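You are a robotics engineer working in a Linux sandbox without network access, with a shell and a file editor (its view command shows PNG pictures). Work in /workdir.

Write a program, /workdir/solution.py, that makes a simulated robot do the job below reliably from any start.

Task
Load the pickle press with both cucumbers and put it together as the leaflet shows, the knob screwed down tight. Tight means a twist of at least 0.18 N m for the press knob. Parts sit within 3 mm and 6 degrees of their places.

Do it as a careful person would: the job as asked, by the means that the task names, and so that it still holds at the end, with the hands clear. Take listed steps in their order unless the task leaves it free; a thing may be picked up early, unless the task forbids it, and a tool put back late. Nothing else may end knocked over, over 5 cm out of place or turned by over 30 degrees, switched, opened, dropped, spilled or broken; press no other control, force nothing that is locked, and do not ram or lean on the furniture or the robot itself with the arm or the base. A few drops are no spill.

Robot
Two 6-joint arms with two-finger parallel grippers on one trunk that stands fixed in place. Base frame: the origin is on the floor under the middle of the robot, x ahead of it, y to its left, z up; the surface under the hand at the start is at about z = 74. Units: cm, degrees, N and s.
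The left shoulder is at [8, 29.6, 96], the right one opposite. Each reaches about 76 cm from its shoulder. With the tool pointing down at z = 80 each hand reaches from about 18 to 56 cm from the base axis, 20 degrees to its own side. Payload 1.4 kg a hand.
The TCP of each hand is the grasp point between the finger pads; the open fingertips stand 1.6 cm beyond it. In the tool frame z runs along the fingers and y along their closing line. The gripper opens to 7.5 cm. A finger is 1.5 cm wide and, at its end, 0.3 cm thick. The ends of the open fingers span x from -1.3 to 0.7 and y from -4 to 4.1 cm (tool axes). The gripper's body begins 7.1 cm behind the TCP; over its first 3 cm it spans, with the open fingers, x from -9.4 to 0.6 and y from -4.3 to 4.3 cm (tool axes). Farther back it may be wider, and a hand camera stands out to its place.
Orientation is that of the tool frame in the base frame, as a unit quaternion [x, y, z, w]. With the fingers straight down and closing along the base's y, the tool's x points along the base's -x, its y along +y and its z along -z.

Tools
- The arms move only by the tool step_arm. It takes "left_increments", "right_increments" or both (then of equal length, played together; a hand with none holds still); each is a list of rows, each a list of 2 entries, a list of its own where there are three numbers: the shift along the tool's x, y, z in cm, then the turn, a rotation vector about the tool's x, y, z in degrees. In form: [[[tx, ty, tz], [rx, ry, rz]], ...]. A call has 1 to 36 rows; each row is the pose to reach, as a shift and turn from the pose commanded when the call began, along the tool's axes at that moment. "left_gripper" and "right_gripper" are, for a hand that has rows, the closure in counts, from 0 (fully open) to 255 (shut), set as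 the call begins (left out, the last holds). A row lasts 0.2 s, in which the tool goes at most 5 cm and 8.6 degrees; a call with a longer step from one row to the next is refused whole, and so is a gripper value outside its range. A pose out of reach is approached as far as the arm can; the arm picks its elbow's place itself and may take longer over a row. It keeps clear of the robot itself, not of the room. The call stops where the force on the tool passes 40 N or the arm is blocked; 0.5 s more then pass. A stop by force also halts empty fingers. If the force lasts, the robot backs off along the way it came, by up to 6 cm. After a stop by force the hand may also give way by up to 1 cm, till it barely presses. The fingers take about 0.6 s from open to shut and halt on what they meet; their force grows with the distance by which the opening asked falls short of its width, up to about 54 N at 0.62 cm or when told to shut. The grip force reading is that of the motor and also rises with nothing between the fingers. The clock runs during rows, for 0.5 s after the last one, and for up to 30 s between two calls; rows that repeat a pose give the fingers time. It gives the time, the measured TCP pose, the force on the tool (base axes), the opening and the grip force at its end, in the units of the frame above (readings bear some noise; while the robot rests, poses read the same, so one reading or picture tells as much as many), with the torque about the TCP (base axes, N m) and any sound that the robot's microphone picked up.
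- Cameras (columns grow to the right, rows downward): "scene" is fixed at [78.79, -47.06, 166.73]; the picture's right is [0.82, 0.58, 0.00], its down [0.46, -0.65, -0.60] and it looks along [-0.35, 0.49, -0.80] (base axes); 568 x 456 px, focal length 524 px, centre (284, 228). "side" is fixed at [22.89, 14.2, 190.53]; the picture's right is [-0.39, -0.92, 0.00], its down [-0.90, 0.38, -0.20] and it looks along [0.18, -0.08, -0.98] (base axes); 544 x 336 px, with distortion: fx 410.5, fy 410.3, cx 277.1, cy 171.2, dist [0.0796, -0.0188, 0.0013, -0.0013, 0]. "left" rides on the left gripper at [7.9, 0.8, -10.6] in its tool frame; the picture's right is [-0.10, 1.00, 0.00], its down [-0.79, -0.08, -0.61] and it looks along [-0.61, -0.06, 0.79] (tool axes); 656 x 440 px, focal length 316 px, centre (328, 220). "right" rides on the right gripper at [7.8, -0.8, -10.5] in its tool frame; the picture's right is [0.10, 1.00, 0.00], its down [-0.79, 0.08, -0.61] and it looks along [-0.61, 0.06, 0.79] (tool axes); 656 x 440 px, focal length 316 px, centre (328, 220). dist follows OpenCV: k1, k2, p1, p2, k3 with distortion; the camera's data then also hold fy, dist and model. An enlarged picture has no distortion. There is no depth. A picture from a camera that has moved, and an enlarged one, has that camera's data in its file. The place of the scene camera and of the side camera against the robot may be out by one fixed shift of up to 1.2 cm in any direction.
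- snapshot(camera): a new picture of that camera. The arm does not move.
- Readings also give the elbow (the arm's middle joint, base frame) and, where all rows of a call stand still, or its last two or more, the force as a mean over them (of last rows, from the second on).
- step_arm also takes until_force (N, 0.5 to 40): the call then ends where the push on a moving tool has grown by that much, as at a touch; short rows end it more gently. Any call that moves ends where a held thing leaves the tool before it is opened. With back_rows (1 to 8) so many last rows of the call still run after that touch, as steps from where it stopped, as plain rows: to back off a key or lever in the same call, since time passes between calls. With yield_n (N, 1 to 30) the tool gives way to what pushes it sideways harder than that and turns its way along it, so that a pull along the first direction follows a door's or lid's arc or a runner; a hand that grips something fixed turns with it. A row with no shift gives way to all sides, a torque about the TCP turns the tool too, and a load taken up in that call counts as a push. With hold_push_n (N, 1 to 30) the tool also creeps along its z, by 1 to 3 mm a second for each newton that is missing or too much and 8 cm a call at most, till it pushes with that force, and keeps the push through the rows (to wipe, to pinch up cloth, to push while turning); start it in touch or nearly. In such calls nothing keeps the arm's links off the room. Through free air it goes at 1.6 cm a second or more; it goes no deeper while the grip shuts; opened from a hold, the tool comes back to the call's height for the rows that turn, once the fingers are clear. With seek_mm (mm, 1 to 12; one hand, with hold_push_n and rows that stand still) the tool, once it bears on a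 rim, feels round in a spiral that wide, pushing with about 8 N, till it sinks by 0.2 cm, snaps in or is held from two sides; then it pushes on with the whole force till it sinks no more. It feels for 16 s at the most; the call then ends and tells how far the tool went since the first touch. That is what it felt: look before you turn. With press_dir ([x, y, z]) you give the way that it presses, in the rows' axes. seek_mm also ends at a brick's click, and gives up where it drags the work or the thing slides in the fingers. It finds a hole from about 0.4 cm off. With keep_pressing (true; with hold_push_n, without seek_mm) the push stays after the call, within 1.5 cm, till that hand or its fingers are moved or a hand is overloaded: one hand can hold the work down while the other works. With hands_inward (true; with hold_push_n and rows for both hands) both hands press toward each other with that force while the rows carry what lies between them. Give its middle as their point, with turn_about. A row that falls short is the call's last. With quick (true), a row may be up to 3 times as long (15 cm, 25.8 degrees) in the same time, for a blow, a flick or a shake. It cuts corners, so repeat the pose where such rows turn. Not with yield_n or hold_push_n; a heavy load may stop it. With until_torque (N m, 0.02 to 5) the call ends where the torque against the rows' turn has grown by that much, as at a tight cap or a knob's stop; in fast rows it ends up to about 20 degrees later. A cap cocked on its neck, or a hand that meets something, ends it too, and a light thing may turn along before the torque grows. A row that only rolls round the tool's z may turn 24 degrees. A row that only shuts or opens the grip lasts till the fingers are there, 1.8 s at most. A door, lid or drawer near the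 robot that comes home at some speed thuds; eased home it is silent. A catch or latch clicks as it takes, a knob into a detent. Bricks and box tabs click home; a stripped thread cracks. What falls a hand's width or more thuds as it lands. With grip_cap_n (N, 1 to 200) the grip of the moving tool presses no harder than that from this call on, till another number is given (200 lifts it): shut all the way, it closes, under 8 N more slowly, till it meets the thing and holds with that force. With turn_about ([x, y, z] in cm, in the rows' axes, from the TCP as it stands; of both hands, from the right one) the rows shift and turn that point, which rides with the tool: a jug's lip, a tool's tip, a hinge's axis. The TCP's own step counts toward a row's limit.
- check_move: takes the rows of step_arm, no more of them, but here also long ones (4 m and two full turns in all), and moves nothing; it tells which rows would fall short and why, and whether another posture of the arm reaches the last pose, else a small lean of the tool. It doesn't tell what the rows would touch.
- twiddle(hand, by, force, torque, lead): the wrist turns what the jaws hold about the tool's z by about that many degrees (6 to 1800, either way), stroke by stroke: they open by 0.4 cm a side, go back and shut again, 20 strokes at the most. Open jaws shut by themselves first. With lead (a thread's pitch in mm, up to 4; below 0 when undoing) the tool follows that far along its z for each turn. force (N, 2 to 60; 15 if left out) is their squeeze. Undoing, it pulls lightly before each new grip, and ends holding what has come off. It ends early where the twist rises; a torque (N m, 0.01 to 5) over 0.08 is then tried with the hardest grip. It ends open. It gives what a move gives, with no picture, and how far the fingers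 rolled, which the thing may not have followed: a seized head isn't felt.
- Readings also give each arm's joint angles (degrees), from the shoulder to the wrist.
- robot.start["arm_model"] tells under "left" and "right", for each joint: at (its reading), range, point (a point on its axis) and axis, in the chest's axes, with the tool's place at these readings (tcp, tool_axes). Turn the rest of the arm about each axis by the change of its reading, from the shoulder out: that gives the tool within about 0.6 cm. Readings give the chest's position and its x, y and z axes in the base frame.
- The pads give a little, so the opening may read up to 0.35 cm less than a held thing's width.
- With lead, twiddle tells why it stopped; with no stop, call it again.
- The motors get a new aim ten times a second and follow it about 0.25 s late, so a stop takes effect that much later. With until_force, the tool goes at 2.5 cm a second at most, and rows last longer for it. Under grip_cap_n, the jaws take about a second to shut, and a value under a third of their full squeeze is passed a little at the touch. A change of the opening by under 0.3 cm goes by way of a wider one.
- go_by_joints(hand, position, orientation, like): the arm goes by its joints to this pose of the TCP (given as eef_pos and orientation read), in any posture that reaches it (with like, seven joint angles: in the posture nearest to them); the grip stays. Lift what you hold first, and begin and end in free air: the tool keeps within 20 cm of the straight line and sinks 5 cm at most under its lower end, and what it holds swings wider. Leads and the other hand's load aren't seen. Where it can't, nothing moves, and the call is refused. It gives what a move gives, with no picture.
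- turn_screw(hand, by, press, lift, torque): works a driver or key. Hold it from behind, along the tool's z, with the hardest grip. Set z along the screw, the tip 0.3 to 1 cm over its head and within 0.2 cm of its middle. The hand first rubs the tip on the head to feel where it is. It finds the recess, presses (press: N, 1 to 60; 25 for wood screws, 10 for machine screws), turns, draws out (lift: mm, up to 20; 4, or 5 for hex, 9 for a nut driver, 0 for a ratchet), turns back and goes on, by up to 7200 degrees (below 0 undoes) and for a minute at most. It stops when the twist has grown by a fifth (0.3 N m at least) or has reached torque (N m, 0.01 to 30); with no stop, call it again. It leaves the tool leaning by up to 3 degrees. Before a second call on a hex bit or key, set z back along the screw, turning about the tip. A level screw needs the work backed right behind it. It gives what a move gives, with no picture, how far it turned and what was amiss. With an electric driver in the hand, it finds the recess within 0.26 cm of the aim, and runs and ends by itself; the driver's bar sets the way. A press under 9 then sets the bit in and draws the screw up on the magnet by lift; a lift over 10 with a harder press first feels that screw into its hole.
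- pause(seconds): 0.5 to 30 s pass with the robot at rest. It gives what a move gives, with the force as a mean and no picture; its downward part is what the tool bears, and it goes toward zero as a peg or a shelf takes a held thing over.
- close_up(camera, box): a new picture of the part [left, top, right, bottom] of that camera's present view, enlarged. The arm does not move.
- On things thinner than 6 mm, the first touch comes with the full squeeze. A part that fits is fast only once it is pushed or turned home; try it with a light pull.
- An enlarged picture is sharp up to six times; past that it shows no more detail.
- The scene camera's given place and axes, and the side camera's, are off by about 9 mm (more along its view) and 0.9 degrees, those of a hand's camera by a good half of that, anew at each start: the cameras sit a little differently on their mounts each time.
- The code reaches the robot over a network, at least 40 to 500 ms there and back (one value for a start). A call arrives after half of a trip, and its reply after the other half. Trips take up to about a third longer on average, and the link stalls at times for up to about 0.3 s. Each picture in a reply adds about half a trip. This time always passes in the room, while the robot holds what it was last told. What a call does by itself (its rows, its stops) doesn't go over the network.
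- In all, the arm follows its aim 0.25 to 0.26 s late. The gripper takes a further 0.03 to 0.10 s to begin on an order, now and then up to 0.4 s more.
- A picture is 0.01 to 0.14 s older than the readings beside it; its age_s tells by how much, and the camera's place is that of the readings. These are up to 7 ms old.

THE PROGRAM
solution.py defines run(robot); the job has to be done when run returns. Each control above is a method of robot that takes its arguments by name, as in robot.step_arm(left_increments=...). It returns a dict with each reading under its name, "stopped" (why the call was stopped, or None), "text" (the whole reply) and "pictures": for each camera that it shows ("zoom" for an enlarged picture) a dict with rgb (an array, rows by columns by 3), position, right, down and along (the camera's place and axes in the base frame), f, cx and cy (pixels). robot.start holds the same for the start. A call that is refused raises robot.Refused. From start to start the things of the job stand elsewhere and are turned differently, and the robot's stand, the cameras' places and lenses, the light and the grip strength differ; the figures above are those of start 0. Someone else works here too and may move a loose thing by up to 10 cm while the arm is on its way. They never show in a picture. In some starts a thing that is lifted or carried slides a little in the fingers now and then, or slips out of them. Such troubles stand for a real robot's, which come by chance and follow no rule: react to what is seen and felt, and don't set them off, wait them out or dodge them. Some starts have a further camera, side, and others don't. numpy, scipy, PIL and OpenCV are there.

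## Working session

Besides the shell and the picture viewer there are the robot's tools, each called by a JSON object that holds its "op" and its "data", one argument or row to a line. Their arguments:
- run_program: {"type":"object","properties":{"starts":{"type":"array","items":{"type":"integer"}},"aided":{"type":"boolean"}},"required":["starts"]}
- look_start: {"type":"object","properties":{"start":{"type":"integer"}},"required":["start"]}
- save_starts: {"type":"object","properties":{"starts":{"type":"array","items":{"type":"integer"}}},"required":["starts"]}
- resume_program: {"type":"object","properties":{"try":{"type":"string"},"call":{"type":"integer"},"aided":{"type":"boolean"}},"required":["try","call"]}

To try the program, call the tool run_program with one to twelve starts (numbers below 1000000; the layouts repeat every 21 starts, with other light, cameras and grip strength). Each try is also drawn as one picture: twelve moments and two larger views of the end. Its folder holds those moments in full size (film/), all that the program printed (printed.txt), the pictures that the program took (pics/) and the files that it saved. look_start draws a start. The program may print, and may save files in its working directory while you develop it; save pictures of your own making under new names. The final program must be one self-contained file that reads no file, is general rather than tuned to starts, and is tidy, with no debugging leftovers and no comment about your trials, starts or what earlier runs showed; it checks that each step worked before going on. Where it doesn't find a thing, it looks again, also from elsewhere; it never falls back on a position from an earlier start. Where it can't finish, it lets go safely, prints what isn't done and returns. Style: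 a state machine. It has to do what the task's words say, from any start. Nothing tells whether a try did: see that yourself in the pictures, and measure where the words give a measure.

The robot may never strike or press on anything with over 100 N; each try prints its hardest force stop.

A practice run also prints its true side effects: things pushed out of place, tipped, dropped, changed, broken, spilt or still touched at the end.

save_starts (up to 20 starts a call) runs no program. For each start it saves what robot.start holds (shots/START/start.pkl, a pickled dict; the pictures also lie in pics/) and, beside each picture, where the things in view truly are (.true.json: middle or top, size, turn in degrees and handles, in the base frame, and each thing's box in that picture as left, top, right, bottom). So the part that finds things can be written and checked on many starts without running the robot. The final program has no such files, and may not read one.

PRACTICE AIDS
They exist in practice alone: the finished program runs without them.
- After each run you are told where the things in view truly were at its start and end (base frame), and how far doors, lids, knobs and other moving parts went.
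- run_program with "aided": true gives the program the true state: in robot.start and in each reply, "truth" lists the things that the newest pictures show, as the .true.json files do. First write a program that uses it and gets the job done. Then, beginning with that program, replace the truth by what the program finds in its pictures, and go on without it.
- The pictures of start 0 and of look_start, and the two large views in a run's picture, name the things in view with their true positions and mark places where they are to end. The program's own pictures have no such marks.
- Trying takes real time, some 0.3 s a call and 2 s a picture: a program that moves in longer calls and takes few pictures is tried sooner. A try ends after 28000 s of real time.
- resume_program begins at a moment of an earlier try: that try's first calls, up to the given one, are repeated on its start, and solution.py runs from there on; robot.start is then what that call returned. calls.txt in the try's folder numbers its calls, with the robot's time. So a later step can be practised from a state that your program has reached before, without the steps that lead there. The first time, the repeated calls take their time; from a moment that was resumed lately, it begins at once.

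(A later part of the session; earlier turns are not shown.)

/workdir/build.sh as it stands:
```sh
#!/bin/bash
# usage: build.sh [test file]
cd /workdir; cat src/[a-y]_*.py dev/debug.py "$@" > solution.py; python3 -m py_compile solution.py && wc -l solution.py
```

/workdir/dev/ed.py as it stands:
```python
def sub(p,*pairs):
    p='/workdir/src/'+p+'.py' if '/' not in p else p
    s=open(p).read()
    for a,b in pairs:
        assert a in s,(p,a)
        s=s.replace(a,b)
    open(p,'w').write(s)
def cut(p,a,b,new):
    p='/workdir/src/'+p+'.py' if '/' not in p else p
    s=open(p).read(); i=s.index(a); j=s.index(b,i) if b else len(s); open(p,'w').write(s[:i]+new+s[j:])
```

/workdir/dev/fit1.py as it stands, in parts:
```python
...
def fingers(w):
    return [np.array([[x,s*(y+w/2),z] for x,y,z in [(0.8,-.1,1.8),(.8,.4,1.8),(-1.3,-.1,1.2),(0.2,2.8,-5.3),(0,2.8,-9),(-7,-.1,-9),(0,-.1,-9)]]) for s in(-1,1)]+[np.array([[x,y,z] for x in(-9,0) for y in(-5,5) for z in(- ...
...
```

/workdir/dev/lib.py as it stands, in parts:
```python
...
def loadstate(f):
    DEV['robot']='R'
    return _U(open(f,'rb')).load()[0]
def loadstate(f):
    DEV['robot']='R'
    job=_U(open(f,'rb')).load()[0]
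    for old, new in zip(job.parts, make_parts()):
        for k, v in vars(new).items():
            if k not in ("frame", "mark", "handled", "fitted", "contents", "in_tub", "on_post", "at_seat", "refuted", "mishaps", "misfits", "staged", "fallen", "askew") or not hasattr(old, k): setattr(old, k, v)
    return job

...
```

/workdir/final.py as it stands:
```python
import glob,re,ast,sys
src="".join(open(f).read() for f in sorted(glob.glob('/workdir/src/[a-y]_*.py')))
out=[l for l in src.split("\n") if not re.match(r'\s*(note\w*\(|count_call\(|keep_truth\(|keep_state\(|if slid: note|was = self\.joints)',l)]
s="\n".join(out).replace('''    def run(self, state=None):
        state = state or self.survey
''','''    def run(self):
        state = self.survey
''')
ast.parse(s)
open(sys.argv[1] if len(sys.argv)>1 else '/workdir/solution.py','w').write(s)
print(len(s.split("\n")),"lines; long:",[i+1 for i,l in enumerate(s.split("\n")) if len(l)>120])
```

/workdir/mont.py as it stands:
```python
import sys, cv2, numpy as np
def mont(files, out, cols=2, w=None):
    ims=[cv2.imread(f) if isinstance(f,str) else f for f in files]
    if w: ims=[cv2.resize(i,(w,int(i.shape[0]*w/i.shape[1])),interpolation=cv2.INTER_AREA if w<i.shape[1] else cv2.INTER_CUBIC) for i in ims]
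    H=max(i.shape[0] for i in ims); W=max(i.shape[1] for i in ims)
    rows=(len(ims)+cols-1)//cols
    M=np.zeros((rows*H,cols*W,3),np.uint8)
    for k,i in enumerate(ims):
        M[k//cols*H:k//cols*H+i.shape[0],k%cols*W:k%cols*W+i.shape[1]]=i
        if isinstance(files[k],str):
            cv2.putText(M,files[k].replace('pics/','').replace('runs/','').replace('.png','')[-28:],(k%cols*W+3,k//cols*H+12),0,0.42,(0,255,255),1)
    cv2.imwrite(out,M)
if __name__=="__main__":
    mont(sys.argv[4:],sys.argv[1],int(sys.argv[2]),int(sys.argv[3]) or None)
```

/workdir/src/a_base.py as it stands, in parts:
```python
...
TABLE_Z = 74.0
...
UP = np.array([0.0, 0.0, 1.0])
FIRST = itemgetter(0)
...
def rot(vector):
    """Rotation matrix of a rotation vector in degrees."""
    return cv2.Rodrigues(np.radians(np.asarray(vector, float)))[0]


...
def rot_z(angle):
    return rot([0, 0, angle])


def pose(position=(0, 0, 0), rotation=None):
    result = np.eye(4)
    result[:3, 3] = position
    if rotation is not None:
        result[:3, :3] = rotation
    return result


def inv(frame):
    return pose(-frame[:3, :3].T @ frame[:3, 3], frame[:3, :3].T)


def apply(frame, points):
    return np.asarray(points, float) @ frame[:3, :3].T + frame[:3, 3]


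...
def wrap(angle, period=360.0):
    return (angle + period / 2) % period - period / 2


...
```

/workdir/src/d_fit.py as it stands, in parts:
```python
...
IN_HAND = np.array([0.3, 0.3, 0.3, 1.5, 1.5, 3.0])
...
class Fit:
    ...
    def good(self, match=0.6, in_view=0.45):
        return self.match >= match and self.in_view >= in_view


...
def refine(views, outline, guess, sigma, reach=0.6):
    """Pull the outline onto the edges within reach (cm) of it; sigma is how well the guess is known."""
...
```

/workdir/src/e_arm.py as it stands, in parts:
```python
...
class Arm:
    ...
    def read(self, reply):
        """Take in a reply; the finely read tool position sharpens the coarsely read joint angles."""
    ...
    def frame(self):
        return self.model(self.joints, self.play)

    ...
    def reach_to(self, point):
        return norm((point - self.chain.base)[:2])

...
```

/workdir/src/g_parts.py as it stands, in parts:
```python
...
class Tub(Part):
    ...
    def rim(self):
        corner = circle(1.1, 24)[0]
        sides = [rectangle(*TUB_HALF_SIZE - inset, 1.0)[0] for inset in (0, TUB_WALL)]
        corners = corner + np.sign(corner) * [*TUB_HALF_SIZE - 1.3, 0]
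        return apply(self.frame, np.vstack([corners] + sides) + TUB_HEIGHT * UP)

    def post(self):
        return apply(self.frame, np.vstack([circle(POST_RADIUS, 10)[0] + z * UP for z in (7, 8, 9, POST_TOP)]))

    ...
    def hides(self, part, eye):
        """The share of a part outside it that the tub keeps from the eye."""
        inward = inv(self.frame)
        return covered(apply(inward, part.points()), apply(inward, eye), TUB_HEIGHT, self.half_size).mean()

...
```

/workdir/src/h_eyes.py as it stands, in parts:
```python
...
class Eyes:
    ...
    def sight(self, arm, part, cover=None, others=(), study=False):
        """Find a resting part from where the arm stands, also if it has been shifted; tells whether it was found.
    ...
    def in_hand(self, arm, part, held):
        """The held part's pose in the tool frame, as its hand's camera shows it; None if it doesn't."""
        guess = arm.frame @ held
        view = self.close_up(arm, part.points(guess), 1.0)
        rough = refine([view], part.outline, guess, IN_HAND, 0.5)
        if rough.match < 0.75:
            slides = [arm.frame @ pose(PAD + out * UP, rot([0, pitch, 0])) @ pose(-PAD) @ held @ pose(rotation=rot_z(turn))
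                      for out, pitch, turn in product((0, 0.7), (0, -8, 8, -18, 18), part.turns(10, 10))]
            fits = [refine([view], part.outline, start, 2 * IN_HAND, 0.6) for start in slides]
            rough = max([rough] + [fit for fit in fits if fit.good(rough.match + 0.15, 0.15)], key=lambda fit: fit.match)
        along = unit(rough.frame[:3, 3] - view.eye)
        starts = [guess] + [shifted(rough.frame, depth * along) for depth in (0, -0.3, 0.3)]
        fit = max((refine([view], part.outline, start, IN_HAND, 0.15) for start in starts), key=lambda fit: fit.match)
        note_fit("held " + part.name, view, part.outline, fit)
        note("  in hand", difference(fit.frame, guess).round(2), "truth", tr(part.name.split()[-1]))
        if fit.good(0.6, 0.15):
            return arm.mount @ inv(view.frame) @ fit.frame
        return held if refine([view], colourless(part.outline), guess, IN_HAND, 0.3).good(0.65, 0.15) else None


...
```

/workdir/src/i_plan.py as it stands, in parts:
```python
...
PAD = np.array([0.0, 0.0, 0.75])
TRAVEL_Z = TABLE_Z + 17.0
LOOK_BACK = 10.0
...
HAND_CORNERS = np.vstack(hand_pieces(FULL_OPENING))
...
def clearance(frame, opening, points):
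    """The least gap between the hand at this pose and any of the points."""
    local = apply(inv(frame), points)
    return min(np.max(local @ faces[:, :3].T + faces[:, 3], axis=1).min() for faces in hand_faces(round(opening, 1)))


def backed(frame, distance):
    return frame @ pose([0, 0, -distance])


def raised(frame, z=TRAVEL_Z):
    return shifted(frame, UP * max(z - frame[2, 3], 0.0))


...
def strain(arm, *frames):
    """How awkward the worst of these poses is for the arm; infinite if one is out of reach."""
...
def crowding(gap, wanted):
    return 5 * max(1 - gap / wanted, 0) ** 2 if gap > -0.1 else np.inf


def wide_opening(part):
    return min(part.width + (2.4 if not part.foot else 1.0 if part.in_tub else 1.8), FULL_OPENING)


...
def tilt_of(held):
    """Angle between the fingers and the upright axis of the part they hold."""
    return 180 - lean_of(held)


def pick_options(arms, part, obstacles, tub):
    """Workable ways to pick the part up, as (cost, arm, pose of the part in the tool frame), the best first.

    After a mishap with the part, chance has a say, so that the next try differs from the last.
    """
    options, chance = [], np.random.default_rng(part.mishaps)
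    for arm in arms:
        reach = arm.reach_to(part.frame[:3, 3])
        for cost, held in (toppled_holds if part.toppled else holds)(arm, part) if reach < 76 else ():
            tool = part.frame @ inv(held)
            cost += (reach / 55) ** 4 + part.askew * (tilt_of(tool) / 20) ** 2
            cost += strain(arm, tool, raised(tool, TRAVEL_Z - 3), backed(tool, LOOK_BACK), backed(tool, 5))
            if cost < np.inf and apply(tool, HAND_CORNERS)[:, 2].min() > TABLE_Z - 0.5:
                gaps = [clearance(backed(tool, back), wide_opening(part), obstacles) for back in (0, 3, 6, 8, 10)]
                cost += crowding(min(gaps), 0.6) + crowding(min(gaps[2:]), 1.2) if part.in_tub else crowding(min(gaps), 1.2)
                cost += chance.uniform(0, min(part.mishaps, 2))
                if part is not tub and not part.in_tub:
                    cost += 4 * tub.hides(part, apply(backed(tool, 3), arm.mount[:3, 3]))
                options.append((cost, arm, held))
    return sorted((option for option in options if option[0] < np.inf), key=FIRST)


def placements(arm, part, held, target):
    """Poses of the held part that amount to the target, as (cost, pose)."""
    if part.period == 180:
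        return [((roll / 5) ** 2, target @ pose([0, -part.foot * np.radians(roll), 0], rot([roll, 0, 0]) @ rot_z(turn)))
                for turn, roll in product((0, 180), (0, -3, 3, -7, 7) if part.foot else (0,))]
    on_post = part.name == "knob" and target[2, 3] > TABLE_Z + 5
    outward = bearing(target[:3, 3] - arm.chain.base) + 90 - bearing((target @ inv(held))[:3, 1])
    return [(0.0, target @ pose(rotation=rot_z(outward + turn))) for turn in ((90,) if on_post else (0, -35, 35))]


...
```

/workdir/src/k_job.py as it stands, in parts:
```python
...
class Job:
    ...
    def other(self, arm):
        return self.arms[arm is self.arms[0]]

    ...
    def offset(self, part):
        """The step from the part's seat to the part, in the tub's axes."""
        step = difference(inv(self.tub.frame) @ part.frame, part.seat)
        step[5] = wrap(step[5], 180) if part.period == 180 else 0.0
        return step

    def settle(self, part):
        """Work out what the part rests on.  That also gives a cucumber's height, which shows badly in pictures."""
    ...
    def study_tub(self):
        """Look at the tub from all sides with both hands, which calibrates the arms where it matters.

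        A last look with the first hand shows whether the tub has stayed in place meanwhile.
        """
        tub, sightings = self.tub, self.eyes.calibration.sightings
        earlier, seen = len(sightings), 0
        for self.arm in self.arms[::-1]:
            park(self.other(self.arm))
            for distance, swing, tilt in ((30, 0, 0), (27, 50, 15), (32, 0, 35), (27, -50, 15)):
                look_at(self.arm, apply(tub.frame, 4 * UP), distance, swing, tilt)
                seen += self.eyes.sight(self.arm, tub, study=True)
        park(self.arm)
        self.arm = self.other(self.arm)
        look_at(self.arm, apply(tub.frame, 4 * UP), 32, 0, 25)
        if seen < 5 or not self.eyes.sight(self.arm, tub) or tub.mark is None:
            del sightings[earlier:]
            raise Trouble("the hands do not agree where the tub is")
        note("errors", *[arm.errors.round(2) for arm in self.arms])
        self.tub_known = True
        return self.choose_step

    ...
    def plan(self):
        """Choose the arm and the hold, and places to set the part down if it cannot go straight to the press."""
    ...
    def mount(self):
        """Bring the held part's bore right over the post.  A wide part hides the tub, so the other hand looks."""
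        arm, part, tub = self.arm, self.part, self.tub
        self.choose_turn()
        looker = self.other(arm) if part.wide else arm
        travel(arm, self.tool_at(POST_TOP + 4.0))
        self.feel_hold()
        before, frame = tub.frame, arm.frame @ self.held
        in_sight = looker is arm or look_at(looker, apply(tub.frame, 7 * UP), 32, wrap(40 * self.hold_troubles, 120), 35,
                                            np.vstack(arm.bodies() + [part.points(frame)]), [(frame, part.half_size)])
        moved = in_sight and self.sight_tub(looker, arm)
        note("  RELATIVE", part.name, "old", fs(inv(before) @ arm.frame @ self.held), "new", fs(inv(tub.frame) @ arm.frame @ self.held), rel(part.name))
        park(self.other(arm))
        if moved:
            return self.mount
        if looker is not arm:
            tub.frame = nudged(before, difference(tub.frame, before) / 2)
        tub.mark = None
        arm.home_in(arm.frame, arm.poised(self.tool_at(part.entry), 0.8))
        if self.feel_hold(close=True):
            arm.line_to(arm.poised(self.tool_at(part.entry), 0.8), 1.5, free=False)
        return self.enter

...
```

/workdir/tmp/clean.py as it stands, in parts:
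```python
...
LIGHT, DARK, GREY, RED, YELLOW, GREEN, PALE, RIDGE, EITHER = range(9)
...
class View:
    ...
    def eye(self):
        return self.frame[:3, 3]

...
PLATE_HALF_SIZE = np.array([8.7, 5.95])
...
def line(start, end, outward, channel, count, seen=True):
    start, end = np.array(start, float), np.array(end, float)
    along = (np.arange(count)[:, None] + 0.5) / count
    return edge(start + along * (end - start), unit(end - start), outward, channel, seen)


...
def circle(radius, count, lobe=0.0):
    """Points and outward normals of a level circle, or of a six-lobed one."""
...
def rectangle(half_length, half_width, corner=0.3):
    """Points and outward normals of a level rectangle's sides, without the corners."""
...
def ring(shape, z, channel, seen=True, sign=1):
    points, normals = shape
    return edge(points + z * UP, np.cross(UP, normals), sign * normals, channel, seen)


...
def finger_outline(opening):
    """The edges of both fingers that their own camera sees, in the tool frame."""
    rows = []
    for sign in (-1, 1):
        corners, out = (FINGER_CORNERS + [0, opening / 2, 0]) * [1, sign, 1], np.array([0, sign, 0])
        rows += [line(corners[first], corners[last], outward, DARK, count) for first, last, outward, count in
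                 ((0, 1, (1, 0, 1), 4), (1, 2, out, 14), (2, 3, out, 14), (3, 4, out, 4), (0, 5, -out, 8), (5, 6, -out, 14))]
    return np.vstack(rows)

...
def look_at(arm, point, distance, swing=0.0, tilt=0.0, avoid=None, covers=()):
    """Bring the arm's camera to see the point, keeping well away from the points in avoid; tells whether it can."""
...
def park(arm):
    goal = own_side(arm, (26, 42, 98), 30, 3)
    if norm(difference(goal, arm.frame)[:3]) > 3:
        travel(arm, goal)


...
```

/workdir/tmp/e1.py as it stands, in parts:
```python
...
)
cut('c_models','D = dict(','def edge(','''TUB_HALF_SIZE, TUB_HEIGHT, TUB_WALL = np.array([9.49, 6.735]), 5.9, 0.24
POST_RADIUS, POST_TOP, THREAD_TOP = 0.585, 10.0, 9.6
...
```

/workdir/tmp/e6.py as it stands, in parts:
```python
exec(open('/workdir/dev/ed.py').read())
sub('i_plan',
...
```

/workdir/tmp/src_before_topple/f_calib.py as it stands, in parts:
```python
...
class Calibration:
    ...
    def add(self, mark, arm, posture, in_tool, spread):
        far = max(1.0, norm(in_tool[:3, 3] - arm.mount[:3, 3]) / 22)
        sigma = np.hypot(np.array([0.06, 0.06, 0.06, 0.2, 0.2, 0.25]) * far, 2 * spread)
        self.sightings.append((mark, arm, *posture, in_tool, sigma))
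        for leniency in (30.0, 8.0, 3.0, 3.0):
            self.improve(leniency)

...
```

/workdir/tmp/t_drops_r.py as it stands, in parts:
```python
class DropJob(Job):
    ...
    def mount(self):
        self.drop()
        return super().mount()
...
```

```bash
cd /workdir && grep -v -E "trim|learn|in hand" runs/039_start4/notes.txt | cut -c1-170 | sed -n 91,200p | grep -v -E "STATE (deliver|recover|choose)" | head -70; ./py mont.py tmp/m.png 3 440 runs/039_start4/v0293* runs/039_start4/v0300* runs/039_start4/v0303* $(ls runs/039_start4/v03[3-9]*tub* | head -3)
```

```text
315 793s STATE put_back sleeve left
317 801s   before release [28.93 16.51 77.06] y1.2 l2.6 [([28.6, 16.6, 79.0], 54.0, 179, 77.6)] tub [([29.7, 8.6, 79.2], -82.0, 1, 74.0)]
319 804s   opened ['[-7.98  0.01  3.3 ] y136.0 l0.0 t180'] tub [([29.7, 8.7, 79.0], -82.0, 0, 74.0)]
322 810s STATE look_again sleeve left
322 810s LOOK AGAIN sleeve [([28.6, 16.6, 78.7], 54.0, 180, 77.3)]
328 822s   fit on tub [28.47 16.6  77.57] y10.3 l0.7 m0.81 v0.70 [0.04 0.01 0.06 0.37 0.58 4.26]
328 822s   fit on tub [28.47 16.6  77.57] y10.3 l0.7 m0.81 v0.70 [0.04 0.01 0.06 0.37 0.58 4.26]
328 822s STATE study_tub tub left
332 836s   fit tub [29.67  8.69 74.  ] y-82.7 l0.1 m0.89 v1.00 [0.05 0.08 0.09 0.18 0.19 0.19]
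332 836s   sight tub [29.68  8.69 74.  ] y-82.7 l0.0 truth [([29.7, 8.7, 79.0], -82.0, 0, 74.0)]
335 841s   fit tub [29.63  8.68 73.98] y-82.5 l0.2 m0.98 v0.78 [0.01 0.03 0.03 0.13 0.14 0.09]
335 841s   sight tub [29.64  8.68 73.99] y-82.5 l0.0 truth [([29.7, 8.7, 79.0], -82.0, 0, 74.0)]
338 846s   fit tub [29.61  8.7  74.06] y-82.6 l0.1 m0.78 v0.94 [0.02 0.03 0.03 0.1  0.11 0.1 ]
338 846s   sight tub [29.61  8.69 74.04] y-82.6 l0.0 truth [([29.7, 8.7, 79.0], -82.0, 0, 74.0)]
341 852s   fit tub [29.57  8.69 73.94] y-82.6 l0.1 m0.84 v0.87 [0.02 0.01 0.02 0.13 0.14 0.1 ]
341 852s   sight tub [29.58  8.69 73.96] y-82.6 l0.0 truth [([29.7, 8.7, 79.0], -82.0, 0, 74.0)]
345 864s   fit tub [29.56  8.7  74.01] y-82.4 l0.2 m0.96 v0.87 [0.02 0.02 0.03 0.14 0.18 0.11]
345 864s   sight tub [29.57  8.7  74.  ] y-82.4 l0.0 truth [([29.7, 8.7, 79.0], -82.0, 0, 74.0)]
348 870s   fit tub [29.67  8.65 74.01] y-82.4 l0.1 m0.87 v0.93 [0.02 0.01 0.02 0.13 0.13 0.09]
348 870s   sight tub [29.65  8.66 74.01] y-82.4 l0.0 truth [([29.7, 8.7, 79.0], -82.0, 0, 74.0)]
351 876s   fit tub [29.56  8.78 74.01] y-82.4 l0.2 m0.87 v0.90 [0.02 0.02 0.03 0.12 0.13 0.11]
351 876s   sight tub [29.57  8.78 74.01] y-82.3 l0.0 truth [([29.7, 8.7, 79.0], -82.0, 0, 74.0)]
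354 882s   fit tub [29.64  8.7  74.05] y-82.5 l0.0 m0.99 v0.75 [0.02 0.03 0.03 0.13 0.14 0.1 ]
354 882s   sight tub [29.63  8.7  74.04] y-82.5 l0.0 truth [([29.7, 8.7, 79.0], -82.0, 0, 74.0)]
358 895s   fit tub [29.57  8.68 74.05] y-82.7 l0.1 m0.85 v0.94 [0.02 0.03 0.03 0.1  0.11 0.1 ]
358 895s   sight tub [29.57  8.68 74.05] y-82.7 l0.0 truth [([29.7, 8.7, 79.0], -82.0, 0, 74.0)]
358 895s errors [ 0.29  0.03  0.33 -2.37  0.45 -2.22  0.    0.04  0.02  0.19  0.   -0.   -0.14 -0.   -0.   -0.01 -0.09 -0.04 -0.58 -0.2   0.02  0.11 -0.82 -0.   -0.   -0.
358 895s STATE approach sleeve right
358 895s   plan left tilt 5 [0.2 0.  2.7] []
362 908s   fit sleeve [28.49 16.57 77.56] y9.8 l0.1 m0.99 v1.00 [0.03 0.01 0.07 0.22 0.31 4.43]
362 908s   sight sleeve [28.49 16.57 77.56] y9.8 l0.0 truth [([28.6, 16.6, 78.7], 54.0, 180, 77.3)]
364 912s   fit sleeve [28.53 16.55 77.43] y9.7 l0.0 m1.00 v1.00 [0.06 0.01 0.11 0.44 0.5  4.67]
364 912s   sight sleeve [28.53 16.55 77.43] y9.7 l0.0 truth [([28.6, 16.6, 78.7], 54.0, 180, 77.3)]
364 912s STATE grasp sleeve left
367 920s   grasp miss [-0.07  0.04 -0.06]
368 927s   gripped 2.55 28.5
368 927s STATE lift sleeve left
371 932s   fit held sleeve [28.1  17.4  87.43] y9.5 l3.3 m1.00 v0.82 [0.08 0.02 0.13 1.03 1.42 2.92]
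371 932s STATE mount sleeve left
373 937s   fit held sleeve [31.78  8.82 87.88] y-39.3 l4.3 m1.00 v0.82 [0.06 0.05 0.11 1.17 1.28 2.92]
374 937s   fit tub [30.69  9.92 74.03] y-79.8 l0.2 m0.22 v0.69 [0.06 0.06 0.09 0.27 0.29 0.48]
375 937s TROUBLE the tub is not where it was
376 942s STATE mount sleeve left
378 943s   fit held sleeve [31.76  9.05 87.85] y-39.7 l4.8 m1.00 v0.82 [0.06 0.05 0.11 1.18 1.27 2.9 ]
379 943s   fit tub [29.84 12.68 74.73] y-88.7 l1.5 m0.33 v0.64 [0.11 0.09 0.17 0.69 0.73 0.92]
380 943s TROUBLE the tub is not where it was
381 948s STATE mount sleeve left
383 950s   fit held sleeve [31.71  9.07 87.9 ] y-40.2 l5.1 m1.00 v0.82 [0.06 0.05 0.11 1.17 1.27 2.93]
384 950s   fit tub [29.97 12.69 74.53] y-83.9 l2.0 m0.31 v0.65 [0.16 0.12 0.24 0.72 0.83 1.93]
385 950s TROUBLE the tub is not where it was
386 954s STATE put_back sleeve left
388 962s   before release [28.29 16.89 77.2 ] y10.2 l2.7 [([28.2, 16.9, 78.8], 55.0, 179, 77.4)] tub [([29.4, 8.9, 79.1], -81.0, 0, 74.0)]
390 965s   opened ['[-7.99  0.05  3.3 ] y136.0 l0.0 t180'] tub [([29.4, 9.0, 79.0], -81.0, 0, 74.0)]
393 972s STATE look_again sleeve left
393 972s LOOK AGAIN sleeve [([28.2, 16.9, 78.7], 55.0, 180, 77.3)]
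402 989s   fit sleeve [27.69 16.44 75.33] y83.0 l95.9 m0.49 v1.00 [0.05 0.03 0.14 3.96 1.86 1.32]
404 989s   fit sleeve [27.71 16.48 75.31] y81.3 l96.5 m0.46 v1.00 [0.05 0.03 0.14 3.93 1.86 1.19]
407 996s   fit sleeve [28.69 17.07 75.45] y101.0 l92.5 m0.47 v1.00 [0.08 0.03 0.16 3.93 2.57 0.81]
409 996s   fit sleeve [28.68 17.08 75.47] y101.1 l92.4 m0.48 v1.00 [0.08 0.02 0.16 3.93 2.53 0.79]
409 996s STATE survey sleeve left
425 1033s   places sleeve [(np.float64(0.76), '[29.44 15.67 74.19] y-10.0 l0.0'), (np.float64(0.7), '[29.06 21.06 74.18] y-7.6 l0.0')] [([28.2, 16.9, 78.7], 55.0, 180, 77
425 1033s STATE study_tub tub left
428 1042s   fit tub [29.43  8.93 74.02] y-81.9 l0.2 m0.98 v1.00 [0.05 0.08 0.09 0.17 0.17 0.19]
428 1042s   sight tub [29.43  8.93 74.02] y-81.9 l0.0 truth [([29.4, 9.0, 79.0], -81.0, 0, 74.0)]
431 1047s   fit tub [29.45  8.99 74.03] y-81.7 l0.1 m0.99 v0.77 [0.01 0.03 0.03 0.13 0.14 0.1 ]
431 1047s   sight tub [29.46  8.95 74.03] y-81.7 l0.0 truth [([29.4, 9.0, 79.0], -81.0, 0, 74.0)]
434 1052s   fit tub [29.36  8.98 74.03] y-81.8 l0.1 m0.85 v0.94 [0.02 0.03 0.03 0.1  0.11 0.1 ]
434 1052s   sight tub [29.37  8.94 74.02] y-81.8 l0.0 truth [([29.4, 9.0, 79.0], -81.0, 0, 74.0)]
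437 1058s   fit tub [29.36  9.   73.95] y-81.7 l0.1 m0.81 v0.90 [0.02 0.01 0.02 0.14 0.14 0.09]
437 1058s   sight tub [29.38  8.95 73.96] y-81.7 l0.0 truth [([29.4, 9.0, 79.0], -81.0, 0, 74.0)]
```

View /workdir/tmp/m.png

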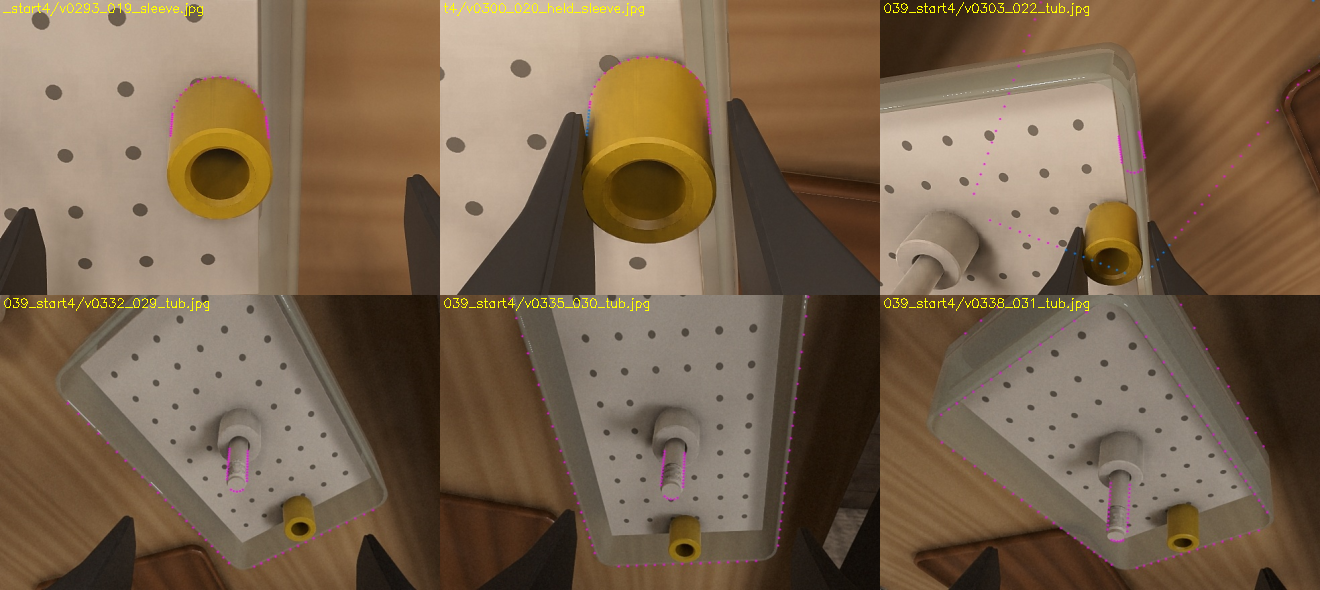

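```bash
cd /workdir && cat > tmp/e7.py <<'F'
exec(open('/workdir/dev/ed.py').read())
sub('i_plan',
('''def backed(frame, distance):''','''def pinches(frame, opening, points):
    """Whether any of the points lies between the fingers."""
    local = apply(inv(frame), points)
    local = local[np.abs(local[:, 1]) < opening / 2]
    return len(local) > 0 and clearance(np.eye(4), 0, local * [1, 0, 1]) < 0.05


def backed(frame, distance):'''))
cut('i_plan','def pick_options','def placements','''def pick_cost(arm, part, tool, obstacles):
    """How hard it is to bring the open fingers round the part at this tool pose; infinite if it can't be done."""
    opening = wide_opening(part)
    cost = strain(arm, tool, raised(tool, TRAVEL_Z - 3), backed(tool, LOOK_BACK), backed(tool, 5))
    if cost == np.inf or apply(tool, HAND_CORNERS)[:, 2].min() < TABLE_Z - 0.5 or pinches(tool, opening, obstacles):
        return np.inf
    gaps = [clearance(backed(tool, back), opening, obstacles) for back in (0, 3, 6, 8, LOOK_BACK)]
    cost += crowding(min(gaps), 0.6) + crowding(min(gaps[2:]), 1.2) if part.in_tub else crowding(min(gaps), 1.2)
    return cost + part.askew * (tilt_of(tool) / 20) ** 2


def pick_options(arms, part, obstacles, tub):
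    """Workable ways to pick the part up, as (cost, arm, pose of the part in the tool frame), the best first.

    After a mishap with the part, chance has a say, so that the next try differs from the last.
    """
    options, chance = [], np.random.default_rng(part.mishaps)
    for arm in arms:
        reach = arm.reach_to(part.frame[:3, 3])
        for cost, held in (toppled_holds if part.toppled else holds)(arm, part) if reach < 76 else ():
            tool = part.frame @ inv(held)
            cost += (reach / 55) ** 4 + pick_cost(arm, part, tool, obstacles) + chance.uniform(0, min(part.mishaps, 2))
            if cost < np.inf:
                if part is not tub and not part.in_tub:
                    cost += 4 * tub.hides(part, apply(backed(tool, 3), arm.mount[:3, 3]))
                options.append((cost, arm, held))
    return sorted(options, key=FIRST)


''')
F
./py tmp/e7.py; cat > tmp/q5.py <<'F'
exec(open('/workdir/dev/lib.py').read())
import re
from multiprocessing import Pool
def one(a):
    f,old=a
    job=loadstate(f); p=job.part; job.settle(p)
    try:
        arm,held,spots=job.plan(); tool=p.frame@inv(held)
        gp=min(clearance(backed(tool,b),wide_opening(p),job.tub.post()) for b in range(11)); gr=min(clearance(backed(tool,b),wide_opening(p),job.tub.rim()) for b in range(11))
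        return f"{f[5:]} {p.name} {job.offset(p)[:2].round(1)} OLD {old} NEW {arm.side} {tilt_of(held):.0f} {held[:3,3].round(1)} post {gp:.2f} rim {gr:.2f}"
    except Trouble as e: return f+str(e)
todo=[]
for d in sorted(glob.glob('runs/03[69]_*')):
    L=open(d+'/notes.txt').read().split('\n')
    for i,l in enumerate(L):
        if 'STATE approach' in l and ' plan ' in L[i+1]:
            f=f"{d}/s{int(l.split()[0]):04d}_approach.pkl"
            job=loadstate(f)
            if job.part is job.tub: continue
            job.settle(job.part)
            if job.part.in_tub: todo.append((f,L[i+1].split('plan ')[1]))
with Pool(4) as P: print('\n'.join(P.map(one,todo)))
F
./py tmp/q5.py | sed -E 's/ +/ /g' | cut -c1-190
```

```text
036_start0/s0098_approach.pkl first cucumber [0.2 0.1] OLD left tilt 14 [3.1 0. 0.8] [] NEW left 11 [2.6 0. 1.1] post 0.66 rim 0.36
036_start0/s0123_approach.pkl first cucumber [ 0.3 -0. ] OLD left tilt 9 [ 2.6 -0. 1.1] [] NEW left 9 [ 2.6 -0. 1.1] post 0.78 rim 0.45
036_start1/s0166_approach.pkl second cucumber [-1.2 -0.2] OLD left tilt 9 [3.9 0. 1. ] [] NEW right 14 [2.7 0. 0.8] post 1.29 rim 0.14
036_start1/s0194_approach.pkl second cucumber [-0.3 -0.4] OLD right tilt 11 [2.6 0. 1.1] [] NEW right 11 [2.6 0. 1.1] post 0.79 rim 0.24
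036_start1/s0368_approach.pkl knob [ 3.3 -1.8] OLD right tilt 0 [0. 0. 3.] [] NEW right 0 [0. 0. 3.] post 2.43 rim 1.58
036_start10/s0120_approach.pkl first cucumber [0.3 0.6] OLD right tilt 10 [ 1.9 -0. 1.3] [] NEW left 11 [2.6 0. 1.1] post 0.89 rim 0.07
036_start10/s0146_approach.pkl first cucumber [0.3 0.6] OLD right tilt 11 [2.6 0. 1.1] [] NEW left 11 [2.6 0. 1.1] post 0.85 rim 0.06
036_start10/s0253_approach.pkl second cucumber [-1.2 0.3] OLD right tilt 12 [3.1 0. 0.8] [] NEW right 12 [3.1 0. 0.8] post 1.41 rim 0.14
036_start10/s0283_approach.pkl second cucumber [-0.2 -0. ] OLD right tilt 9 [2.6 0. 1.1] [] NEW right 9 [2.6 0. 1.1] post 0.76 rim 0.39
036_start11/s0111_approach.pkl first cucumber [-0.6 0.3] OLD right tilt 14 [ 3.1 -0. 0.8] [] NEW right 14 [ 3.1 -0. 0.8] post 0.81 rim 0.35
036_start11/s0143_approach.pkl first cucumber [-0.2 -0. ] OLD right tilt 9 [2.6 0. 1.1] [] NEW right 9 [2.6 0. 1.1] post 0.78 rim 0.42
036_start2/s0086_approach.pkl first cucumber [ 0.4 -0.4] OLD left tilt 14 [3.1 0. 0.8] [] NEW left 9 [ 2.6 -0. 1.1] post 0.92 rim 0.41
036_start2/s0144_approach.pkl second cucumber [-0. 0.2] OLD left tilt 9 [2.6 0. 1.1] [] NEW left 9 [2.6 0. 1.1] post 0.51 rim 0.58
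036_start2/s0176_approach.pkl second cucumber [-0.2 -0.1] OLD left tilt 9 [2.6 0. 1.1] [] NEW left 12 [3.9 0. 0.6] post 0.87 rim 0.31
036_start2/s0377_approach.pkl knob [-5.1 -1.3] OLD left tilt 0 [0. 0. 3.] [] NEW left 0 [0. 0. 3.] post 3.05 rim 1.59
036_start3/s0166_approach.pkl first cucumber [0.1 0.2] OLD left tilt 11 [2.6 0. 1.1] [] NEW left 14 [ 3.9 -0. 0.6] post 1.02 rim 0.30
036_start4/s0113_approach.pkl first cucumber [ 0.3 -0.1] OLD left tilt 9 [ 2.6 -0. 1.1] [] NEW left 9 [ 2.6 -0. 1.1] post 0.78 rim 0.45
036_start4/s0173_approach.pkl second cucumber [ 0.3 -0.1] OLD left tilt 14 [ 3.1 -0. 0.8] [] NEW left 9 [2.6 0. 1.1] post 0.78 rim 0.35
036_start5/s0124_approach.pkl second cucumber [-0.3 0.3] OLD left tilt 12 [3.9 0. 0.6] [] NEW left 12 [3.9 0. 0.6] post 0.80 rim 0.55
036_start6/s0184_approach.pkl sleeve [-2.4 3.6] OLD left tilt 10 [0.3 0. 2.7] [] NEW left 15 [0.5 0. 2.7] post 0.67 rim 0.88
036_start7/s0111_approach.pkl first cucumber [-0.9 -0.1] OLD right tilt 12 [ 3.1 -0. 0.8] [] NEW right 12 [ 3.1 -0. 0.8] post 1.42 rim 0.18
036_start8/s0084_approach.pkl first cucumber [-1.3 -6. ] OLD left tilt 7 [3.1 0. 1.3] [24. 51.6 75.3] y-13.4 l0.0 NEW left 7 [3.1 0. 1.3] post 0.45 rim 0.44
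036_start8/s0160_approach.pkl first cucumber [-0.2 0.1] OLD left tilt 11 [2.6 0. 1.1] [] NEW left 9 [ 3.1 -0. 1. ] post 0.83 rim 0.28
036_start8/s0302_approach.pkl sleeve [2.8 4.1] OLD left tilt 130 [1.3 0. 0.1] [29.6 2.8 74. ] y21.1 l0.0 NEW left 130 [1.3 0. 0.1] post -0.04 rim 0.02
036_start9/s0114_approach.pkl first cucumber [ 0. -0.2] OLD left tilt 9 [ 2.6 -0. 1.1] [] NEW left 9 [ 2.6 -0. 1.1] post 0.57 rim 0.59
036_start9/s0171_approach.pkl second cucumber [ 0.8 -0.2] OLD left tilt 18 [ 3.9 -0. 0.3] [] NEW left 18 [ 3.9 -0. 0.3] post 0.87 rim 0.41
036_start9/s0200_approach.pkl second cucumber [ 0.1 -0.2] OLD left tilt 18 [ 3.9 -0. 0.3] [] NEW right 14 [ 3.9 -0. 0.6] post 0.94 rim 0.38
036_start9/s0288_approach.pkl sleeve [-6.1 -1. ] OLD left tilt 20 [0.7 0. 2.6] [] NEW left 5 [0.2 0. 2.7] post 1.90 rim 1.51
039_start4/s0224_approach.pkl plate [-0.9 0.1] OLD left tilt 20 [0.6 0. 2.5] [] NEW left 15 [0.5 0. 2.6] post 1.77 rim 3.26
039_start4/s0287_approach.pkl sleeve [-7.7 0.2] OLD left tilt 0 [0. 0. 2.8] [] NEW left 5 [0.2 0. 2.7] post 1.48 rim 0.33
039_start4/s0358_approach.pkl sleeve [-8. -0.1] OLD left tilt 5 [0.2 0. 2.7] [] NEW left 0 [0. 0. 2.8] post 1.06 rim 0.09
039_start4/s0470_approach.pkl sleeve [-8. -0.] OLD left tilt 0 [0. 0. 2.8] [] NEW left 0 [0. 0. 2.8] post 1.00 rim 0.07
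039_start4/s0540_approach.pkl sleeve [-8.1 -0.3] OLD left tilt 5 [0.2 0. 2.7] [] NEW left 0 [0. 0. 2.8] post 0.81 rim 0.02
```

```bash
cd /workdir && ./py final.py tmp/final.py && awk 'length>120 {print FILENAME":"FNR": "$0}' tmp/final.py; cat src/f_calib.py; cat > tmp/unused.py <<'F'
import ast,re,sys
s=open('/workdir/tmp/final.py').read(); t=ast.parse(s)
names=set()
for n in ast.walk(t):
    if isinstance(n,(ast.FunctionDef,ast.ClassDef)): names.add(n.name)
for n in t.body:
    if isinstance(n,ast.Assign):
        for x in ast.walk(n):
            if isinstance(x,ast.Name) and isinstance(x.ctx,ast.Store): names.add(x.id)
    if isinstance(n,(ast.Import,ast.ImportFrom)):
        for a in n.names: names.add(a.asname or a.name)
loads={x.id for x in ast.walk(t) if isinstance(x,ast.Name) and isinstance(x.ctx,ast.Load)}|{x.attr for x in ast.walk(t) if isinstance(x,ast.Attribute) and isinstance(x.ctx,ast.Load)}
print("unused globals",sorted(names-loads))
st={x.attr for x in ast.walk(t) if isinstance(x,ast.Attribute) and isinstance(x.ctx,ast.Store)}
print("unread attrs",sorted(st-loads))
import builtins
for f in ast.walk(t):
    if isinstance(f,ast.FunctionDef):
        a={x.arg for x in ast.walk(f) if isinstance(x,ast.arg)}|{x.id for x in ast.walk(f) if isinstance(x,ast.Name) and isinstance(x.ctx,ast.Store)}
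        l={x.id for x in ast.walk(f) if isinstance(x,ast.Name) and isinstance(x.ctx,ast.Load)}
        if a-l-{'_','self'}: print(f.name,"unused",a-l-{'_','self'})
import symtable
def walk(tb):
    for sy in tb.get_symbols():
        if sy.is_global() and sy.is_referenced() and sy.get_name() not in names and not hasattr(builtins,sy.get_name()): print("undefined",sy.get_name(),tb.get_name())
    for c in tb.get_children(): walk(c)
walk(symtable.symtable(s,'f','exec'))
F
./py tmp/unused.py
```

```text
2286 lines; long: [285, 354, 1298, 1301, 1686, 2030, 2047]
tmp/final.py:285:     return np.vstack([ring(rectangle(*PLATE_HALF_SIZE), thickness, LIGHT), ring(circle(bore, 16), hub_top, DARK), holes])
tmp/final.py:354:                  ((0, 1, (1, 0, 1), 4), (1, 2, out, 14), (2, 3, out, 14), (3, 4, out, 4), (0, 5, -out, 8), (5, 6, -out, 14))]
tmp/final.py:1298:             slides = [arm.frame @ pose(PAD + out * UP, rot([0, pitch, 0])) @ pose(-PAD) @ held @ pose(rotation=rot_z(turn))
tmp/final.py:1301:             rough = max([rough] + [fit for fit in fits if fit.good(rough.match + 0.15, 0.15)], key=lambda fit: fit.match)
tmp/final.py:1686:         points = [self.tub.rim()] + [other.points() for other in self.parts[1:] if other is not part and not other.fitted]
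tmp/final.py:2030:         in_sight = looker is arm or look_at(looker, apply(tub.frame, 7 * UP), 32, wrap(40 * self.hold_troubles, 120), 35,
tmp/final.py:2047:         for shift in np.vstack([(0, 0), circle(0.35 + 0.25 * self.hold_troubles, 5 + 3 * self.hold_troubles)[0][:, :2]]):

# ---------------------------------------------------------------- calibrating the arms

class Calibration:
    """Finds the arms' errors: seen from any posture, a resting part has to come out level and in one place."""

    def __init__(self, arms):
        self.arms = list(arms)
        self.marks = []
        self.sightings = []

    def new_mark(self, frame, height):
        """Enter a part that rests level at a known height; gives its number."""
        rest = levelled(frame)
        rest[2, 3] = height
        self.marks.append([rest, rest.copy()])
        return len(self.marks) - 1

    def count(self, arm):
        return sum(sighting[1] is arm for sighting in self.sightings)

    def add(self, mark, arm, posture, in_tool, spread):
        far = max(1.0, norm(in_tool[:3, 3] - arm.mount[:3, 3]) / 22)
        sigma = np.hypot(np.array([0.06, 0.06, 0.06, 0.2, 0.2, 0.25]) * far, 2 * spread)
        self.sightings.append((mark, arm, *posture, in_tool, sigma))
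        for leniency in (30.0, 8.0, 3.0, 3.0):
            self.improve(leniency)

    def improve(self, leniency):
        count = len(ERROR_MEAN)
        size = 2 * count + 6 * len(self.marks)
        rows = [np.eye(2 * count, size) / np.tile(ERROR_SIGMA, 2)[:, None]]
        misses = [(ERROR_MEAN - arm.errors) / ERROR_SIGMA for arm in self.arms]

        def enter(block, miss, sigma):
            weight = 1 / (sigma * np.sqrt(1 + np.mean((miss / sigma) ** 2) / leniency ** 2))
            rows.append(block * weight[:, None])
            misses.append(miss * weight)

        for mark, (rest, frame) in enumerate(self.marks):
            enter(np.eye(6, size, 2 * count + 6 * mark), difference(rest, frame),
                  np.array([30, 30, 0.04, 0.1, 0.1, 90]))
        for mark, arm, joints, play, in_tool, sigma in self.sightings:
            frame = self.marks[mark][1]
            tool, change = arm.model(joints, play, frame[:3, 3])
            block = -np.eye(6, size, 2 * count + 6 * mark)
            first = count * self.arms.index(arm)
            block[:, first:first + count] = change
            enter(block, difference(frame, tool @ in_tool), sigma)
        matrix = np.vstack(rows)
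        step = np.linalg.solve(matrix.T @ matrix, matrix.T @ np.concatenate(misses))
        for arm, part in zip(self.arms, step[:2 * count].reshape(2, -1)):
            arm.errors += part
        for entry, part in zip(self.marks, step[2 * count:].reshape(-1, 6)):
            entry[1] = nudged(entry[1], part)

unused globals []
unread attrs []
find_mount unused {'eye'}
undefined self top
undefined grid top
undefined x top
undefined y top
```

```bash
cd /workdir && cat > tmp/e8.py <<'F'
exec(open('/workdir/dev/ed.py').read())
sub('c_models',
('''    return np.vstack([ring(rectangle(*PLATE_HALF_SIZE), thickness, LIGHT), ring(circle(bore, 16), hub_top, DARK), holes])
''','''    border = ring(rectangle(*PLATE_HALF_SIZE), thickness, LIGHT)
    return np.vstack([border, ring(circle(bore, 16), hub_top, DARK), holes])
'''),
('''        rows += [line(corners[first], corners[last], outward, DARK, count) for first, last, outward, count in
                 ((0, 1, (1, 0, 1), 4), (1, 2, out, 14), (2, 3, out, 14), (3, 4, out, 4), (0, 5, -out, 8), (5, 6, -out, 14))]
''','''        sides = (0, 1, (1, 0, 1), 4), (1, 2, out, 14), (2, 3, out, 14), (3, 4, out, 4), (0, 5, -out, 8), (5, 6, -out, 14)
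        rows += [line(corners[first], corners[last], outward, DARK, count) for first, last, outward, count in sides]
'''),
('''        sides = (0, 1, (1, 0, 1), 4), (1, 2, out, 14), (2, 3, out, 14), (3, 4, out, 4), (0, 5, -out, 8), (5, 6, -out, 14)
''','''        sides = [(0, 1, (1, 0, 1), 4), (1, 2, out, 14), (2, 3, out, 14), (3, 4, out, 4),
                 (0, 5, -out, 8), (5, 6, -out, 14)]
'''))
sub('h_eyes',
('''            slides = [arm.frame @ pose(PAD + out * UP, rot([0, pitch, 0])) @ pose(-PAD) @ held @ pose(rotation=rot_z(turn))
''','''            slides = [pose(PAD + out * UP, rot([0, pitch, 0])) @ pose(-PAD) @ held @ pose(rotation=rot_z(turn))
'''),
('''            fits = [refine([view], part.outline, start, 2 * IN_HAND, 0.6) for start in slides]
            rough = max([rough] + [fit for fit in fits if fit.good(rough.match + 0.15, 0.15)], key=lambda fit: fit.match)
''','''            fits = [refine([view], part.outline, arm.frame @ slid, 2 * IN_HAND, 0.6) for slid in slides]
            better = [fit for fit in fits if fit.good(rough.match + 0.15, 0.15)]
            rough = max(better, key=lambda fit: fit.match, default=rough)
'''))
sub('k_job',
('''        points = [self.tub.rim()] + [other.points() for other in self.parts[1:] if other is not part and not other.fitted]
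''','''        loose = [other for other in self.parts[1:] if other is not part and not other.fitted]
        points = [self.tub.rim()] + [other.points() for other in loose]
'''),
('''        before, frame = tub.frame, arm.frame @ self.held
        in_sight = looker is arm or look_at(looker, apply(tub.frame, 7 * UP), 32, wrap(40 * self.hold_troubles, 120), 35,
''','''        before, frame, swing = tub.frame, arm.frame @ self.held, wrap(40 * self.hold_troubles, 120)
        in_sight = looker is arm or look_at(looker, apply(tub.frame, 7 * UP), 32, swing, 35,
'''),
('''        for shift in np.vstack([(0, 0), circle(0.35 + 0.25 * self.hold_troubles, 5 + 3 * self.hold_troubles)[0][:, :2]]):
''','''        around, _ = circle(0.35 + 0.25 * self.hold_troubles, 5 + 3 * self.hold_troubles)
        for shift in np.vstack([(0, 0), around[:, :2]]):
'''),
('''        for self.arm in self.arms[::-1]:
            park(self.other(self.arm))
            for distance, swing, tilt in ((30, 0, 0), (27, 50, 15), (32, 0, 35), (27, -50, 15)):
                look_at(self.arm, apply(tub.frame, 4 * UP), distance, swing, tilt)
                seen += self.eyes.sight(self.arm, tub, study=True)
        park(self.arm)
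        self.arm = self.other(self.arm)
        look_at(''','''        self.arm = self.arms[-1]
        for arm in self.arms[::-1]:
            park(self.other(arm))
            for distance, swing, tilt in ((30, 0, 0), (27, 50, 15), (32, 0, 35), (27, -50, 15)):
                look_at(arm, apply(tub.frame, 4 * UP), distance, swing, tilt)
                seen += self.eyes.sight(arm, tub, study=True)
        park(self.other(self.arm))
        look_at('''))
F
./py tmp/e8.py; ./py final.py tmp/final.py; ./py tmp/unused.py; grep -n -B3 "^# -----" tmp/final.py | head -70; ./build.sh
```

```text
2291 lines; long: []
unused globals []
unread attrs []
find_mount unused {'eye'}
undefined self top
undefined grid top
undefined x top
undefined y top
20-FIRST = itemgetter(0)
21-
22-
23:# ---------------------------------------------------------------- geometry
--
96-    return frame if lean_of(frame) > TOPPLED else pose(frame[:3, 3], rot_z(yaw_of(frame)))
97-
98-
99:# ---------------------------------------------------------------- pictures
--
166-    return values.reshape(pixels.shape[:-1])
167-
168-
169:# ---------------------------------------------------------------- outlines of the parts
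--
356-        rows += [line(corners[first], corners[last], outward, DARK, count) for first, last, outward, count in sides]
357-    return np.vstack(rows)
358-
359:# ---------------------------------------------------------------- fitting outlines to pictures
--
504-    return best
505-
506-
507:# ---------------------------------------------------------------- the arms
--
866-        self.commands_known = all([arm.stand_still() for arm in self.arms.values()])
867-
868-
869:# ---------------------------------------------------------------- calibrating the arms
--
923-
924-
925-
926:# ---------------------------------------------------------------- the parts, and searching for them
--
1146-    return sorted(found, key=FIRST, reverse=True)
1147-
1148-
1149:# ---------------------------------------------------------------- looking
--
1349-    return cv2.medianBlur((votes > 0.45 * count).astype(np.uint8), 5) > 0
1350-
1351-
1352:# ---------------------------------------------------------------- planning
--
1562-    return cv2.erode(gaps, footprint(part, middle)[:65, :65].astype(np.uint8), borderValue=0)
1563-
1564-
1565:# ---------------------------------------------------------------- moving about
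--
1635-        travel(arm, goal)
1636-
1637-
1638:# ---------------------------------------------------------------- the job
2404 solution.py
```

```bash
cd /workdir && sed -i 's/^ast.parse(s)$/s=re.sub(r"\\n+(# -{20})",r"\\n\\n\\n\\1",s)\nast.parse(s)/' final.py && ./py final.py && cp -r src tmp/src_bak040 && grep -n -E "note|DEV|truth|pickle\.|open\(" solution.py
```

```text
2291 lines; long: []
```

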